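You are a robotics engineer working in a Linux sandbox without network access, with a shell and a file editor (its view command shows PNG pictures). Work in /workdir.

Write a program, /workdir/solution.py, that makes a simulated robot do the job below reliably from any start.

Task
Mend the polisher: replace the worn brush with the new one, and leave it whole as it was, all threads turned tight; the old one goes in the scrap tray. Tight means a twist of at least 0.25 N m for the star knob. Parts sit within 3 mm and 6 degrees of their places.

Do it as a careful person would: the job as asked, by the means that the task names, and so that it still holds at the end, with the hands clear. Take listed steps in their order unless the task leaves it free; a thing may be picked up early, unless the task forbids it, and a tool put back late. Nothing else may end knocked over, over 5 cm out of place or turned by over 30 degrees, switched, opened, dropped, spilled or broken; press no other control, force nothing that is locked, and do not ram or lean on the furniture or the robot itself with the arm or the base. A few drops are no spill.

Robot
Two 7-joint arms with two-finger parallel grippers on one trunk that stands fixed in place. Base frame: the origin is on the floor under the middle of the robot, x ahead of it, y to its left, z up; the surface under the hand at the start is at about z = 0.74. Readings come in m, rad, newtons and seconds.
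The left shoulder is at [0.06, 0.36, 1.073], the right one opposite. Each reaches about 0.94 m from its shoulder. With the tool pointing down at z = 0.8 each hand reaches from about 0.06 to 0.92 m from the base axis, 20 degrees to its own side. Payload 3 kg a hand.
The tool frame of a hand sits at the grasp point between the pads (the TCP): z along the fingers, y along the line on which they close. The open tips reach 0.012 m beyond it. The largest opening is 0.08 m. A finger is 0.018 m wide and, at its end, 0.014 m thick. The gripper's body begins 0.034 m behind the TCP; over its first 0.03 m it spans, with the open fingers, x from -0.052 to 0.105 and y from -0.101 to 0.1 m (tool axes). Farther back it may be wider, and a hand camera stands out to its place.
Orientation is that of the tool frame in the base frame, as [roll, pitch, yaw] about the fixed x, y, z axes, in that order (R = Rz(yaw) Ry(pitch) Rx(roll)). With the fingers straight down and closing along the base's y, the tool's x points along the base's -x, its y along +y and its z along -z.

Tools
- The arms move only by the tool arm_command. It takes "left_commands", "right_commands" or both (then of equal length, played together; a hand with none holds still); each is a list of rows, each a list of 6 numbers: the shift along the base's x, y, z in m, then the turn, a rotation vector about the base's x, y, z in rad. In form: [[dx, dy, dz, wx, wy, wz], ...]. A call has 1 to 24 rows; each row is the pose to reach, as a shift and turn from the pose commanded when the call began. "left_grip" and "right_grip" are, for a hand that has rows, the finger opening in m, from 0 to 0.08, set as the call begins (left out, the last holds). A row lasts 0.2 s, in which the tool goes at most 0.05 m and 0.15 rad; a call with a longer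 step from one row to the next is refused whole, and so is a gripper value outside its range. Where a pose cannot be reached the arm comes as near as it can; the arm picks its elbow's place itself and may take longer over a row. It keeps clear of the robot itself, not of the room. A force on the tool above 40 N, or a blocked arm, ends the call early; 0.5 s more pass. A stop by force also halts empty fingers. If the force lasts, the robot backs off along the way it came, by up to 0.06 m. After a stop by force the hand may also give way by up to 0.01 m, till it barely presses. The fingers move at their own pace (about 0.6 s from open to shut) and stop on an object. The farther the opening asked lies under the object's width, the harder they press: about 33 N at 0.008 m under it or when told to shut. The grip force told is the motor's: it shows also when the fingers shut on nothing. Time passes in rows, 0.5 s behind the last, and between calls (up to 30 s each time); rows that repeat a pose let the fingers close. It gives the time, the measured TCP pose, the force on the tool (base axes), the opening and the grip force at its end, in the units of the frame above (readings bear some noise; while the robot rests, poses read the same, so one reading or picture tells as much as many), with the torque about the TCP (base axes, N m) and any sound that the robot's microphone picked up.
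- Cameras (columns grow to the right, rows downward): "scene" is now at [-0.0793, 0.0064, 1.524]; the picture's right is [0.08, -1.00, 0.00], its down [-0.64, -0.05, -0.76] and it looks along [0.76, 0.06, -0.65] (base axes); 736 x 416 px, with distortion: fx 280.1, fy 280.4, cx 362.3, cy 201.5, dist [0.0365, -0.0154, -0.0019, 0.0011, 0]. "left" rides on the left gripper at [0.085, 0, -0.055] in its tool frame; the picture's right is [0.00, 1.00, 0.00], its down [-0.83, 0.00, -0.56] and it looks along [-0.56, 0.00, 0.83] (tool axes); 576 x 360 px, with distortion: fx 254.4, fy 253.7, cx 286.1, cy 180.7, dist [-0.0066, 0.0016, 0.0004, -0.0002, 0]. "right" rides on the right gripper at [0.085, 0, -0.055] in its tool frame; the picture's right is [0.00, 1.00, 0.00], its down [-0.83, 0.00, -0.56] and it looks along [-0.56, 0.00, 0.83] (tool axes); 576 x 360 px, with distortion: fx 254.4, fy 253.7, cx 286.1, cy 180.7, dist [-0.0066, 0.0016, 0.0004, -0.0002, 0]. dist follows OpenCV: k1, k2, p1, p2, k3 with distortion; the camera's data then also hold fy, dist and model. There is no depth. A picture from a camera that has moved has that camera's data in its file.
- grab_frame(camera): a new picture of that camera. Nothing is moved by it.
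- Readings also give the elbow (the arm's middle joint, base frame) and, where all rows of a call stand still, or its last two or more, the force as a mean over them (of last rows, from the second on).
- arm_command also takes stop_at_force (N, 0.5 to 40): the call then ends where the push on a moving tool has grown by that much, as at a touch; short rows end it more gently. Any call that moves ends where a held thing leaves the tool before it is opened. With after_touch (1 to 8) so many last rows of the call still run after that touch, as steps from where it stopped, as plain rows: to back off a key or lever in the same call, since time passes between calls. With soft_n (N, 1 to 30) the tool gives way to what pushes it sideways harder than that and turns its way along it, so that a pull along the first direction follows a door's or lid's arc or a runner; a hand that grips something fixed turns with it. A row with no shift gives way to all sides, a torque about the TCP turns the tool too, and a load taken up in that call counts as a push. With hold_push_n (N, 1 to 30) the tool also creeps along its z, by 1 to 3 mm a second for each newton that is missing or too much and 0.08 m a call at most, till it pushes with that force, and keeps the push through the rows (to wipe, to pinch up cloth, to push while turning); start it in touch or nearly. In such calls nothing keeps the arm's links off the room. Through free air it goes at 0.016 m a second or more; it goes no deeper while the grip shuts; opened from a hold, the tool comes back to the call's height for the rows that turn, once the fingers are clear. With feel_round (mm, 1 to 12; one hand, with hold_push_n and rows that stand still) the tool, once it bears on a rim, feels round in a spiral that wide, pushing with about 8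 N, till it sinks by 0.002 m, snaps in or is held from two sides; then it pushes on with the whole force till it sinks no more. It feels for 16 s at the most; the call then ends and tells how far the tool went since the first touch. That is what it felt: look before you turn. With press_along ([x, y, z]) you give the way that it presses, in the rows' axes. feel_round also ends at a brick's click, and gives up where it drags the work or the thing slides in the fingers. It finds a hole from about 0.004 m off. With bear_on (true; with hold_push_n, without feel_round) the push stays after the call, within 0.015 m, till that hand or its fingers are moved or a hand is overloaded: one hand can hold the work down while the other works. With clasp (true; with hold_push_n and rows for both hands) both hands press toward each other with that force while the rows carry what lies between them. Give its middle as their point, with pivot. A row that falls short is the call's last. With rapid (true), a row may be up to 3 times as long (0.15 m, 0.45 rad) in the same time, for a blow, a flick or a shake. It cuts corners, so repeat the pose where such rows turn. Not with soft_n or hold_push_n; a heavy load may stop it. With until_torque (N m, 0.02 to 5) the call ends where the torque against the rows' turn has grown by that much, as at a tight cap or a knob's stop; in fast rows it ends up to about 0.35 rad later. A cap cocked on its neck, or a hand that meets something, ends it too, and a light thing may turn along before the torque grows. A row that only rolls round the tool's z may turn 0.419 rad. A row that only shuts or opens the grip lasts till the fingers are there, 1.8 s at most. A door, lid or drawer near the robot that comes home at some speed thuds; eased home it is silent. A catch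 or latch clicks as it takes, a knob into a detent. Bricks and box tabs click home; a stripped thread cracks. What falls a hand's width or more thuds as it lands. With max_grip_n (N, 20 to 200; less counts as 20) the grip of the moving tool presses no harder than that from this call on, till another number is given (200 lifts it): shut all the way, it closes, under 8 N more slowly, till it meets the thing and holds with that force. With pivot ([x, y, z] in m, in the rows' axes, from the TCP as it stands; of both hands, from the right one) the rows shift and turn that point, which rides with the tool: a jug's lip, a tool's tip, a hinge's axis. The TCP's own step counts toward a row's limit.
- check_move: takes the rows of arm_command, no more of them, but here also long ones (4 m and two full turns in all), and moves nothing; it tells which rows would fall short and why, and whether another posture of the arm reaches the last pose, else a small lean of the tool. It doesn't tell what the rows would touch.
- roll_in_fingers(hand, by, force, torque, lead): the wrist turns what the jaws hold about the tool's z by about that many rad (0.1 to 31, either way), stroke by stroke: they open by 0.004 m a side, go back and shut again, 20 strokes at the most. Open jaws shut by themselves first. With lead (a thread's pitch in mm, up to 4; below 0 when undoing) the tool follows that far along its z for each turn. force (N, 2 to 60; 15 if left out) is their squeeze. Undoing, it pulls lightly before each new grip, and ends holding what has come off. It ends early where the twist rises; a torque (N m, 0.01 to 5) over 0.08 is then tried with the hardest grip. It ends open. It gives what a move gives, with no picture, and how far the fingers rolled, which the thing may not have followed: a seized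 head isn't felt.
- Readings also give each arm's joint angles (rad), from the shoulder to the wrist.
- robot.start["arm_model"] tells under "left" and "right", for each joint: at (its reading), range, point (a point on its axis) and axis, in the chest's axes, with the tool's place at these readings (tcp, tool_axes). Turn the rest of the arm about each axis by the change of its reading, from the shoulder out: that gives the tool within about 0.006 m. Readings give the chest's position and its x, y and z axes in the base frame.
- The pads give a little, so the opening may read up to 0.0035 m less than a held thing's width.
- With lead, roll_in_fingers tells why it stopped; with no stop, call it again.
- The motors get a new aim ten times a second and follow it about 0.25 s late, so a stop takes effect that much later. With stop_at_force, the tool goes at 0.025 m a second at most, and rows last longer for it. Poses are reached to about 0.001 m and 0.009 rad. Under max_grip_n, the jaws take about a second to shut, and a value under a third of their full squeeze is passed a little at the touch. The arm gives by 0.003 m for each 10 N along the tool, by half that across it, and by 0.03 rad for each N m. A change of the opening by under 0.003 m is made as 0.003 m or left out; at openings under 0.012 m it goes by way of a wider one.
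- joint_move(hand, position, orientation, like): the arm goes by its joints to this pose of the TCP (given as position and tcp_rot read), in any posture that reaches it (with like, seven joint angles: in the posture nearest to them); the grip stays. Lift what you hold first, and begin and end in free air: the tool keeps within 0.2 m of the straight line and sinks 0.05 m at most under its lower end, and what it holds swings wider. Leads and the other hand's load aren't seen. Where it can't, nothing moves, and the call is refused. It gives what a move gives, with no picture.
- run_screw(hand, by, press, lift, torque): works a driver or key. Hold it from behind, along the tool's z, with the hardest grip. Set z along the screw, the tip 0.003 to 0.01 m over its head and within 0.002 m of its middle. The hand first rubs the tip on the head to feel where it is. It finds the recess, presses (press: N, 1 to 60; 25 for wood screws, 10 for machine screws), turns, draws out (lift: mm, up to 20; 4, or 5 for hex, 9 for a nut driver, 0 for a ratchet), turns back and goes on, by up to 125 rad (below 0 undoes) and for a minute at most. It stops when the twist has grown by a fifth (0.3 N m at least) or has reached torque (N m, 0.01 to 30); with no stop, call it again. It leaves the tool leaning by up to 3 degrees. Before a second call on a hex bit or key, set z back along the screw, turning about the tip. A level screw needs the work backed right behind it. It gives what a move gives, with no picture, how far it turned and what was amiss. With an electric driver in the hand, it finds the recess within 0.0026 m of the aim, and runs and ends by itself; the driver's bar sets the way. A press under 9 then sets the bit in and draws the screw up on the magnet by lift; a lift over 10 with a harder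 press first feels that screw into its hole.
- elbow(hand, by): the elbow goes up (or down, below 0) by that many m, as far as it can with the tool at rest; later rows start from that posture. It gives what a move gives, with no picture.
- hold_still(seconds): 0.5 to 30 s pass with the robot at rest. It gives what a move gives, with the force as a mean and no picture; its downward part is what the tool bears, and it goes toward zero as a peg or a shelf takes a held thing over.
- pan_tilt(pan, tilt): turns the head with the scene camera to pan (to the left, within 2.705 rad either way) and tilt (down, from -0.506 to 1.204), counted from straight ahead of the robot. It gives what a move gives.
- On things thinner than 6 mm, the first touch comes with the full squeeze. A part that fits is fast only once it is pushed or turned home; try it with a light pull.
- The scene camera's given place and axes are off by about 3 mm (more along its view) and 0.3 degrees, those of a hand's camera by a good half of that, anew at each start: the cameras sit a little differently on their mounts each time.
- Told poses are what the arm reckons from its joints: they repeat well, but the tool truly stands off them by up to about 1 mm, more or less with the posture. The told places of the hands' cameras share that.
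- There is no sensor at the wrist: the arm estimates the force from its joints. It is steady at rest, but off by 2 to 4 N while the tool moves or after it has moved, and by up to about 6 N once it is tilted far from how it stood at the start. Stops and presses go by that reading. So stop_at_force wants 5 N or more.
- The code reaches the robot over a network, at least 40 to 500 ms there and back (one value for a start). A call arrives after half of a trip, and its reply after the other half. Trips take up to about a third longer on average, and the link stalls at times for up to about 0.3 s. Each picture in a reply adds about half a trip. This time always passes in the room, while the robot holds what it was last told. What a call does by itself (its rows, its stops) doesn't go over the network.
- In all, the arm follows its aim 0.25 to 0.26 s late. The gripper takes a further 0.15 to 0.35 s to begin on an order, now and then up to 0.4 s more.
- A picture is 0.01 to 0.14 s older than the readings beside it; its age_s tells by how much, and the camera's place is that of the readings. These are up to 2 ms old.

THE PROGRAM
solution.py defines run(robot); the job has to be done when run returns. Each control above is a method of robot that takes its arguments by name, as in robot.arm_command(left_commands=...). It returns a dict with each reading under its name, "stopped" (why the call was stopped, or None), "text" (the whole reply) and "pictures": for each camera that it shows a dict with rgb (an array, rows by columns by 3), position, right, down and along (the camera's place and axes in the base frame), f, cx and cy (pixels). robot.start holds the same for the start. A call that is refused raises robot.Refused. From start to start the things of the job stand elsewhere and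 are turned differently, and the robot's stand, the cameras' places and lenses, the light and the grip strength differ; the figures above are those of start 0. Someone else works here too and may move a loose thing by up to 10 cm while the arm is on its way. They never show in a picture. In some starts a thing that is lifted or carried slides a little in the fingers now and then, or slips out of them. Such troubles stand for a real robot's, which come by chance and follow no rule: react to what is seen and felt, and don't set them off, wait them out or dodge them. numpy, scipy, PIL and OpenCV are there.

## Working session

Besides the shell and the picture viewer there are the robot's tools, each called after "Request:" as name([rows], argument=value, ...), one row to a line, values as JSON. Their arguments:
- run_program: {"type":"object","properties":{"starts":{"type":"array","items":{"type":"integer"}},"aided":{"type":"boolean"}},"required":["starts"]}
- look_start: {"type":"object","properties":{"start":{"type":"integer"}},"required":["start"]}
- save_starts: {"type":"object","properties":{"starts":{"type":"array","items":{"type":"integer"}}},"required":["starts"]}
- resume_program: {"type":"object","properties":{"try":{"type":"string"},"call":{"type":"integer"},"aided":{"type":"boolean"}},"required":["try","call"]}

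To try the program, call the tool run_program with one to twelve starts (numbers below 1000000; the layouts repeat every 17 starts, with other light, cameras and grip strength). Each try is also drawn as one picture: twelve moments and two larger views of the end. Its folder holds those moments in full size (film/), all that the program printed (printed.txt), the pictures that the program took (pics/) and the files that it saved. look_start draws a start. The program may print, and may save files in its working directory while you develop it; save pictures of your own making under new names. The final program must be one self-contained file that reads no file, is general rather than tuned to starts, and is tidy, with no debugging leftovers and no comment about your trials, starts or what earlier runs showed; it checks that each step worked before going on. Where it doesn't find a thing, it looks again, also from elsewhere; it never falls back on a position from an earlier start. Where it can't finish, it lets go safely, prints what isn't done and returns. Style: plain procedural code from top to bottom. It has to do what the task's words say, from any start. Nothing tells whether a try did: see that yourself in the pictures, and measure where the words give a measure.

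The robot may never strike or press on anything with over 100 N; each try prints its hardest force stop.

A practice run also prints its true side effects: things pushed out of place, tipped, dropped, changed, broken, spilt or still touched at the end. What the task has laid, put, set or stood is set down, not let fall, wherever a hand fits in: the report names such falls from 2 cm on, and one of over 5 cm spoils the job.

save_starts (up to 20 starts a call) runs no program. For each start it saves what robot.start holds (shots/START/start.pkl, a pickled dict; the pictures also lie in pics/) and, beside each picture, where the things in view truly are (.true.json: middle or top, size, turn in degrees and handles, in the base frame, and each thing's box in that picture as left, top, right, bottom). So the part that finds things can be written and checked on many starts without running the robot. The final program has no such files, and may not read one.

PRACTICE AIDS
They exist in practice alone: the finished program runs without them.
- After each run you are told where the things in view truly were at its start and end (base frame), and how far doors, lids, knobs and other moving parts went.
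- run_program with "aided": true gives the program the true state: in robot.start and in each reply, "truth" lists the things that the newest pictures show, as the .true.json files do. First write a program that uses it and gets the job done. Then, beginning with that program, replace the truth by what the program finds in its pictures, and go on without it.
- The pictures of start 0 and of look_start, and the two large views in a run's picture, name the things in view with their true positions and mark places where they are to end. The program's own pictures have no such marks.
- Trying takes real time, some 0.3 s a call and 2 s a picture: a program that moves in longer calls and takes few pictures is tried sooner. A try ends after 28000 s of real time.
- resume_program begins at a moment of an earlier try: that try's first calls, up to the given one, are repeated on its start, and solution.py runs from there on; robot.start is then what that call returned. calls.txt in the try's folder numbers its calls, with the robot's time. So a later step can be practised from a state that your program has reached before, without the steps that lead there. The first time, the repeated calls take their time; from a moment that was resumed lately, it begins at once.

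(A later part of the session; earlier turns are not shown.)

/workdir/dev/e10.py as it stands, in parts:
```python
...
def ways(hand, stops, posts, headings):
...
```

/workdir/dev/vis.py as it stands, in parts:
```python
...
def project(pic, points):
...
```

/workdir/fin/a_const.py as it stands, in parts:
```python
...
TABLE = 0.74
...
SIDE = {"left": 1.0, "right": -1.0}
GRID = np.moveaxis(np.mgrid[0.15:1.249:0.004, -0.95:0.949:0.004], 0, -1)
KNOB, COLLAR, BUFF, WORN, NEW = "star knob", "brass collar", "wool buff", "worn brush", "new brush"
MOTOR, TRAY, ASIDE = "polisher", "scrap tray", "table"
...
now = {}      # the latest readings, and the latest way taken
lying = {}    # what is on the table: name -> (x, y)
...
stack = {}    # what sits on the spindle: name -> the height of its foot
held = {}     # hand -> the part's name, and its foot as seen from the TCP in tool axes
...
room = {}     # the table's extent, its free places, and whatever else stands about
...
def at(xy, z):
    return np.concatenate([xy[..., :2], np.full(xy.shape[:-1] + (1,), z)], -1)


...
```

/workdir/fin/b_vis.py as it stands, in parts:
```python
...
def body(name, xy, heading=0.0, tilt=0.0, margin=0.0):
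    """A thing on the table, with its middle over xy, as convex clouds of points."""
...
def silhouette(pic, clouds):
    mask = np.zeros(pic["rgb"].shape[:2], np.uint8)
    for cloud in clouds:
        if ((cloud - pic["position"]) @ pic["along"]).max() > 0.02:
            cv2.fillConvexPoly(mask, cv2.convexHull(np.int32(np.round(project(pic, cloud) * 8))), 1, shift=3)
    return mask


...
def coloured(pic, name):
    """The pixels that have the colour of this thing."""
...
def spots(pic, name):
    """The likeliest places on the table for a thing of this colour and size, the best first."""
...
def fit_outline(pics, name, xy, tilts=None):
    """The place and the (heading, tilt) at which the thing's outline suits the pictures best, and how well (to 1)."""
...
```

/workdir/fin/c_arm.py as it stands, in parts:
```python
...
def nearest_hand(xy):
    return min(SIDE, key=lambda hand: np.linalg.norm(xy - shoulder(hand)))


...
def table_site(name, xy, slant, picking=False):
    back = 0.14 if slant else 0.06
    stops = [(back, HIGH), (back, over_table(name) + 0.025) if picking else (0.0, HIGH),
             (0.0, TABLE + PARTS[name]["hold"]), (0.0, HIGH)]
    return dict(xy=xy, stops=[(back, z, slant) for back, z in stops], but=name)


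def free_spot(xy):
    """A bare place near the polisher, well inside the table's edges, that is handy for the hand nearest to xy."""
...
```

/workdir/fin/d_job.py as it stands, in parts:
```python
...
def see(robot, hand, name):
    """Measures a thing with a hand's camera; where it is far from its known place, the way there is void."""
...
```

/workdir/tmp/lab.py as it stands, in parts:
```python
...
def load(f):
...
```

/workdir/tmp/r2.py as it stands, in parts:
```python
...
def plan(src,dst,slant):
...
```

Request:
run_program(starts=[200,201,202,203,204,205,208,209,212,213,214,215], aided=true)

```text
start 200: the program ran to its end; ended at 577 s after 266 calls; force stops 0; side effects: none; picture: runs/018_start200/film.png
truly, at the start (base frame, m): upright shoe polisher middle [0.621, 0.088, 0.851], turned -75.0 degrees; new brush middle [0.807, 0.306, 0.763], turned -46.0 degrees; wool buff middle [0.621, 0.088, 0.909], turned -75.0 degrees; brass collar middle [0.621, 0.088, 0.941], turned -75.0 degrees; star knob middle [0.621, 0.088, 0.961], turned -75.0 degrees; worn brush middle [0.621, 0.088, 0.863], turned -75.0 degrees; shine scrap top [0.698, -0.111, 0.744], turned -112.0 degrees; scrap tray middle [0.698, -0.111, 0.755], turned -112.0 degrees
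truly, at the end (base frame, m): upright shoe polisher middle [0.622, 0.089, 0.851], turned -78.0 degrees; new brush middle [0.622, 0.089, 0.863], turned -94.0 degrees; wool buff middle [0.622, 0.089, 0.909], turned -61.0 degrees; brass collar middle [0.622, 0.089, 0.941], turned -77.0 degrees; star knob middle [0.622, 0.089, 0.961], turned 83.0 degrees; worn brush middle [0.696, -0.108, 0.767], turned -90.0 degrees; shine scrap top [0.698, -0.111, 0.744], turned -112.0 degrees
Done: the new brush is on, the knob is tight and the worn brush lies in the scrap tray.

start 201: the program ran to its end; ended at 507 s after 279 calls; force stops 0; side effects: none; picture: runs/018_start201/film.png
truly, at the start (base frame, m): upright shoe polisher middle [0.738, -0.112, 0.851], turned -114.0 degrees; new brush middle [0.726, 0.077, 0.763], turned -153.0 degrees; wool buff middle [0.738, -0.112, 0.909], turned -114.0 degrees; brass collar middle [0.738, -0.112, 0.941], turned -114.0 degrees; star knob middle [0.738, -0.112, 0.961], turned -114.0 degrees; worn brush middle [0.738, -0.112, 0.863], turned -114.0 degrees; shine scrap top [0.67, -0.307, 0.744], turned -90.0 degrees
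truly, at the end (base frame, m): upright shoe polisher middle [0.738, -0.112, 0.851], turned -114.0 degrees; new brush middle [0.738, -0.112, 0.863], turned -154.0 degrees; wool buff middle [0.738, -0.112, 0.909], turned -129.0 degrees; brass collar middle [0.738, -0.112, 0.941], turned -115.0 degrees; star knob middle [0.738, -0.112, 0.961], turned 2.0 degrees; worn brush middle [0.671, -0.307, 0.767], turned -114.0 degrees; shine scrap top [0.67, -0.307, 0.744], turned -90.0 degrees
Done: the new brush is on, the knob is tight and the worn brush lies in the scrap tray.

start 202: the program ran to its end; ended at 551 s after 264 calls; force stops 0; side effects: none; picture: runs/018_start202/film.png
truly, at the start (base frame, m): upright shoe polisher middle [0.774, -0.163, 0.851], turned -39.0 degrees; new brush middle [0.798, 0.053, 0.763], turned 86.0 degrees; wool buff middle [0.774, -0.163, 0.909], turned -39.0 degrees; brass collar middle [0.774, -0.163, 0.941], turned -39.0 degrees; star knob middle [0.774, -0.163, 0.961], turned -39.0 degrees; worn brush middle [0.774, -0.163, 0.863], turned -39.0 degrees; shine scrap top [0.716, -0.401, 0.744], turned -129.0 degrees
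truly, at the end (base frame, m): upright shoe polisher middle [0.774, -0.164, 0.851], turned -40.0 degrees; new brush middle [0.774, -0.164, 0.863], turned 40.0 degrees; wool buff middle [0.774, -0.163, 0.909], turned -55.0 degrees; brass collar middle [0.774, -0.164, 0.941], turned -47.0 degrees; star knob middle [0.774, -0.164, 0.961], turned 66.0 degrees; worn brush middle [0.719, -0.4, 0.767], turned -69.0 degrees; shine scrap top [0.716, -0.401, 0.744], turned -129.0 degrees
Done: the new brush is on, the knob is tight and the worn brush lies in the scrap tray.

start 203: the program ran to its end; ended at 605 s after 288 calls; force stops 0; side effects: none; picture: runs/018_start203/film.png
truly, at the start (base frame, m): upright shoe polisher middle [0.717, -0.187, 0.851], turned -61.0 degrees; new brush middle [0.79, 0.0, 0.763], turned 78.0 degrees; wool buff middle [0.717, -0.187, 0.909], turned -61.0 degrees; brass collar middle [0.717, -0.187, 0.941], turned -61.0 degrees; star knob middle [0.717, -0.187, 0.961], turned -61.0 degrees; worn brush middle [0.717, -0.187, 0.863], turned -61.0 degrees; shine scrap top [0.646, -0.381, 0.744], turned -85.0 degrees; scrap tray middle [0.646, -0.381, 0.755], turned -85.0 degrees
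truly, at the end (base frame, m): upright shoe polisher middle [0.718, -0.187, 0.851], turned -62.0 degrees; new brush middle [0.718, -0.186, 0.863], turned 48.0 degrees; wool buff middle [0.718, -0.186, 0.909], turned -64.0 degrees; brass collar middle [0.718, -0.186, 0.941], turned -62.0 degrees; star knob middle [0.718, -0.187, 0.961], turned 51.0 degrees; worn brush middle [0.646, -0.379, 0.767], turned -78.0 degrees; shine scrap top [0.646, -0.381, 0.744], turned -85.0 degrees
Trouble: the star knob is not between the fingers.
Done: the new brush is on, the knob is tight and the worn brush lies in the scrap tray.

start 204: the program ran to its end; ended at 566 s after 280 calls; force stops 0; side effects: none; picture: runs/018_start204/film.png
truly, at the start (base frame, m): upright shoe polisher middle [0.716, -0.001, 0.851], turned -71.0 degrees; new brush middle [0.731, 0.28, 0.763], turned 139.0 degrees; wool buff middle [0.716, -0.001, 0.909], turned -71.0 degrees; brass collar middle [0.716, -0.001, 0.941], turned -71.0 degrees; star knob middle [0.716, -0.001, 0.961], turned -71.0 degrees; worn brush middle [0.716, -0.001, 0.863], turned -71.0 degrees; shine scrap top [0.838, -0.29, 0.744], turned -67.0 degrees
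truly, at the end (base frame, m): upright shoe polisher middle [0.717, -0.001, 0.851], turned -72.0 degrees; new brush middle [0.716, -0.001, 0.863], turned 112.0 degrees; wool buff middle [0.717, -0.001, 0.909], turned -75.0 degrees; brass collar middle [0.717, -0.001, 0.941], turned -80.0 degrees; star knob middle [0.717, -0.001, 0.961], turned 57.0 degrees; worn brush middle [0.842, -0.291, 0.767], turned -100.0 degrees; shine scrap top [0.838, -0.29, 0.744], turned -67.0 degrees
Trouble: the wool buff slipped from the fingers.
Done: the new brush is on, the knob is tight and the worn brush lies in the scrap tray.

start 205: the program ran to its end; ended at 546 s after 272 calls; force stops 0; side effects: none; picture: runs/018_start205/film.png
truly, at the start (base frame, m): upright shoe polisher middle [0.669, -0.052, 0.851], turned -92.0 degrees; new brush middle [0.701, 0.145, 0.763], turned -148.0 degrees; wool buff middle [0.669, -0.052, 0.909], turned -92.0 degrees; brass collar middle [0.669, -0.052, 0.941], turned -92.0 degrees; star knob middle [0.669, -0.052, 0.961], turned -92.0 degrees; worn brush middle [0.669, -0.052, 0.863], turned -92.0 degrees; shine scrap top [0.721, -0.312, 0.744], turned -67.0 degrees; scrap tray middle [0.721, -0.312, 0.755], turned -67.0 degrees
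truly, at the end (base frame, m): upright shoe polisher middle [0.668, -0.051, 0.851], turned -94.0 degrees; new brush middle [0.668, -0.051, 0.863], turned -164.0 degrees; wool buff middle [0.668, -0.05, 0.909], turned -79.0 degrees; brass collar middle [0.668, -0.05, 0.941], turned -100.0 degrees; star knob middle [0.668, -0.051, 0.961], turned -33.0 degrees; worn brush middle [0.724, -0.314, 0.767], turned -123.0 degrees; shine scrap top [0.721, -0.312, 0.744], turned -67.0 degrees
Trouble: the left hand fell short.
Done: the new brush is on, the knob is tight and the worn brush lies in the scrap tray.

start 208: the program ran to its end; ended at 129 s after 75 calls; force stops 0; side effects: shine knob is still touched; picture: runs/018_start208/film.png
truly, at the start (base frame, m): upright shoe polisher middle [0.74, 0.002, 0.851], turned -65.0 degrees; new brush middle [0.77, 0.325, 0.763], turned 113.0 degrees; wool buff middle [0.74, 0.002, 0.909], turned -65.0 degrees; brass collar middle [0.74, 0.002, 0.941], turned -65.0 degrees; star knob middle [0.74, 0.002, 0.961], turned -65.0 degrees; worn brush middle [0.74, 0.002, 0.863], turned -65.0 degrees; shine scrap top [0.903, -0.207, 0.744], turned -86.0 degrees
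truly, at the end (base frame, m): upright shoe polisher middle [0.74, 0.002, 0.851], turned -65.0 degrees; new brush middle [0.77, 0.325, 0.763], turned 113.0 degrees; wool buff middle [0.74, 0.002, 0.909], turned -65.0 degrees; brass collar middle [0.74, 0.002, 0.941], turned -65.0 degrees; star knob middle [0.74, 0.001, 1.0], turned 108.0 degrees; worn brush middle [0.74, 0.002, 0.863], turned -65.0 degrees; shine scrap top [0.903, -0.207, 0.744], turned -86.0 degrees; scrap tray middle [0.903, -0.207, 0.755], turned -86.0 degrees; leaflet middle [1.056, 0.222, 0.873], turned -83.0 degrees
Trouble: no hand can reach the place.
Trouble: no hand can reach the place.
Trouble: no hand can reach the place.
Trouble: no hand can reach the place.
Trouble: no hand can reach the place.
Trouble: no hand can reach the place.
Trouble: no hand can reach the place.
Trouble: no hand can reach the place.
Trouble: no hand can reach the place.
Trouble: no hand can reach the place.
Not done (gave up after 10 tries): star knob to the table, brass collar to the table, wool buff to the table, worn brush to the scrap tray, new brush to the polisher, wool buff to the polisher, brass collar to the polisher, star knob to the polisher.
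Trouble: no hand can reach the place.
Trouble: no hand can reach the place.
Trouble: no hand can reach the place.
Not done (gave up after 3 tries): taking the hands clear.

start 209: the program ran to its end; ended at 510 s after 263 calls; force stops 0; side effects: none; picture: runs/018_start209/film.png
truly, at the start (base frame, m): upright shoe polisher middle [0.71, -0.161, 0.851], turned -82.0 degrees; new brush middle [0.659, 0.013, 0.763], turned -110.0 degrees; wool buff middle [0.71, -0.161, 0.909], turned -82.0 degrees; brass collar middle [0.71, -0.161, 0.941], turned -82.0 degrees; star knob middle [0.71, -0.161, 0.961], turned -82.0 degrees; worn brush middle [0.71, -0.161, 0.863], turned -82.0 degrees; shine scrap top [0.764, -0.398, 0.744], turned -103.0 degrees
truly, at the end (base frame, m): upright shoe polisher middle [0.711, -0.161, 0.851], turned -83.0 degrees; new brush middle [0.711, -0.161, 0.863], turned -131.0 degrees; wool buff middle [0.711, -0.161, 0.909], turned -81.0 degrees; brass collar middle [0.711, -0.161, 0.941], turned -86.0 degrees; star knob middle [0.711, -0.161, 0.961], turned 46.0 degrees; worn brush middle [0.766, -0.4, 0.767], turned -97.0 degrees; shine scrap top [0.764, -0.398, 0.744], turned -103.0 degrees
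Done: the new brush is on, the knob is tight and the worn brush lies in the scrap tray.

start 212: the program ran to its end; ended at 565 s after 313 calls; force stops 0; side effects: none; picture: runs/018_start212/film.png
truly, at the start (base frame, m): upright shoe polisher middle [0.714, -0.037, 0.851], turned -122.0 degrees; new brush middle [0.646, 0.195, 0.763], turned 1.0 degrees; wool buff middle [0.714, -0.037, 0.909], turned -122.0 degrees; brass collar middle [0.714, -0.037, 0.941], turned -122.0 degrees; star knob middle [0.714, -0.037, 0.961], turned -122.0 degrees; worn brush middle [0.714, -0.037, 0.863], turned -122.0 degrees; shine scrap top [0.926, -0.259, 0.744], turned -49.0 degrees
truly, at the end (base frame, m): upright shoe polisher middle [0.714, -0.037, 0.851], turned -122.0 degrees; new brush middle [0.714, -0.037, 0.863], turned 2.0 degrees; wool buff middle [0.714, -0.037, 0.909], turned -76.0 degrees; brass collar middle [0.714, -0.037, 0.941], turned -123.0 degrees; star knob middle [0.826, -0.378, 0.751], turned -6.0 degrees; worn brush middle [0.915, -0.259, 0.767], turned -152.0 degrees; shine scrap top [0.926, -0.259, 0.744], turned -49.0 degrees
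Trouble: the wool buff slipped from the fingers.
Trouble: the new brush slipped from the fingers.
Trouble: the star knob slipped from the fingers.
Trouble: the star knob slipped from the fingers.
Trouble: the star knob slipped from the fingers.
Trouble: no hand can reach the place.
Trouble: no hand can reach the place.
Trouble: no hand can reach the place.
Trouble: no hand can reach the place.
Trouble: no hand can reach the place.
Trouble: no hand can reach the place.
Trouble: no hand can reach the place.
Not done (gave up after 10 tries): star knob to the polisher.

start 213: the program ran to its end; ended at 592 s after 262 calls; force stops 0; side effects: none; picture: runs/018_start213/film.png
truly, at the start (base frame, m): upright shoe polisher middle [0.679, -0.032, 0.851], turned -60.0 degrees; new brush middle [0.691, 0.215, 0.763], turned -15.0 degrees; wool buff middle [0.679, -0.032, 0.909], turned -60.0 degrees; brass collar middle [0.679, -0.032, 0.941], turned -60.0 degrees; star knob middle [0.679, -0.032, 0.961], turned -60.0 degrees; worn brush middle [0.679, -0.032, 0.863], turned -60.0 degrees; shine scrap top [0.905, -0.204, 0.744], turned -70.0 degrees
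truly, at the end (base frame, m): upright shoe polisher middle [0.68, -0.032, 0.851], turned -61.0 degrees; new brush middle [0.679, -0.032, 0.863], turned -46.0 degrees; wool buff middle [0.68, -0.032, 0.909], turned -57.0 degrees; brass collar middle [0.68, -0.032, 0.941], turned -46.0 degrees; star knob middle [0.68, -0.032, 0.961], turned 35.0 degrees; worn brush middle [0.906, -0.202, 0.767], turned -74.0 degrees; shine scrap top [0.905, -0.204, 0.744], turned -70.0 degrees
Done: the new brush is on, the knob is tight and the worn brush lies in the scrap tray.

start 214: the program ran to its end; ended at 514 s after 264 calls; force stops 0; side effects: none; picture: runs/018_start214/film.png
truly, at the start (base frame, m): upright shoe polisher middle [0.676, -0.038, 0.851], turned -99.0 degrees; new brush middle [0.785, 0.144, 0.763], turned -72.0 degrees; wool buff middle [0.676, -0.038, 0.909], turned -99.0 degrees; brass collar middle [0.676, -0.038, 0.941], turned -99.0 degrees; star knob middle [0.676, -0.038, 0.961], turned -99.0 degrees; worn brush middle [0.676, -0.038, 0.863], turned -99.0 degrees; shine scrap top [0.792, -0.36, 0.744], turned -85.0 degrees
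truly, at the end (base frame, m): upright shoe polisher middle [0.676, -0.038, 0.851], turned -99.0 degrees; new brush middle [0.676, -0.038, 0.863], turned -88.0 degrees; wool buff middle [0.676, -0.038, 0.909], turned -70.0 degrees; brass collar middle [0.676, -0.038, 0.941], turned -107.0 degrees; star knob middle [0.676, -0.038, 0.961], turned 5.0 degrees; worn brush middle [0.793, -0.361, 0.767], turned -129.0 degrees; shine scrap top [0.792, -0.36, 0.744], turned -85.0 degrees
Done: the new brush is on, the knob is tight and the worn brush lies in the scrap tray.

start 215: the program ran to its end; ended at 512 s after 264 calls; force stops 0; side effects: none; picture: runs/018_start215/film.png
truly, at the start (base frame, m): upright shoe polisher middle [0.62, 0.013, 0.851], turned -135.0 degrees; new brush middle [0.65, 0.222, 0.763], turned -34.0 degrees; wool buff middle [0.62, 0.013, 0.909], turned -135.0 degrees; brass collar middle [0.62, 0.013, 0.941], turned -135.0 degrees; star knob middle [0.62, 0.013, 0.961], turned -135.0 degrees; worn brush middle [0.62, 0.013, 0.863], turned -135.0 degrees; shine scrap top [0.756, -0.218, 0.744], turned -114.0 degrees
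truly, at the end (base frame, m): upright shoe polisher middle [0.62, 0.013, 0.851], turned -135.0 degrees; new brush middle [0.621, 0.013, 0.863], turned -51.0 degrees; wool buff middle [0.621, 0.013, 0.909], turned -135.0 degrees; brass collar middle [0.621, 0.012, 0.941], turned -138.0 degrees; star knob middle [0.62, 0.013, 0.961], turned -13.0 degrees; worn brush middle [0.756, -0.216, 0.767], turned -168.0 degrees; shine scrap top [0.756, -0.218, 0.744], turned -114.0 degrees
Done: the new brush is on, the knob is tight and the worn brush lies in the scrap tray.
```

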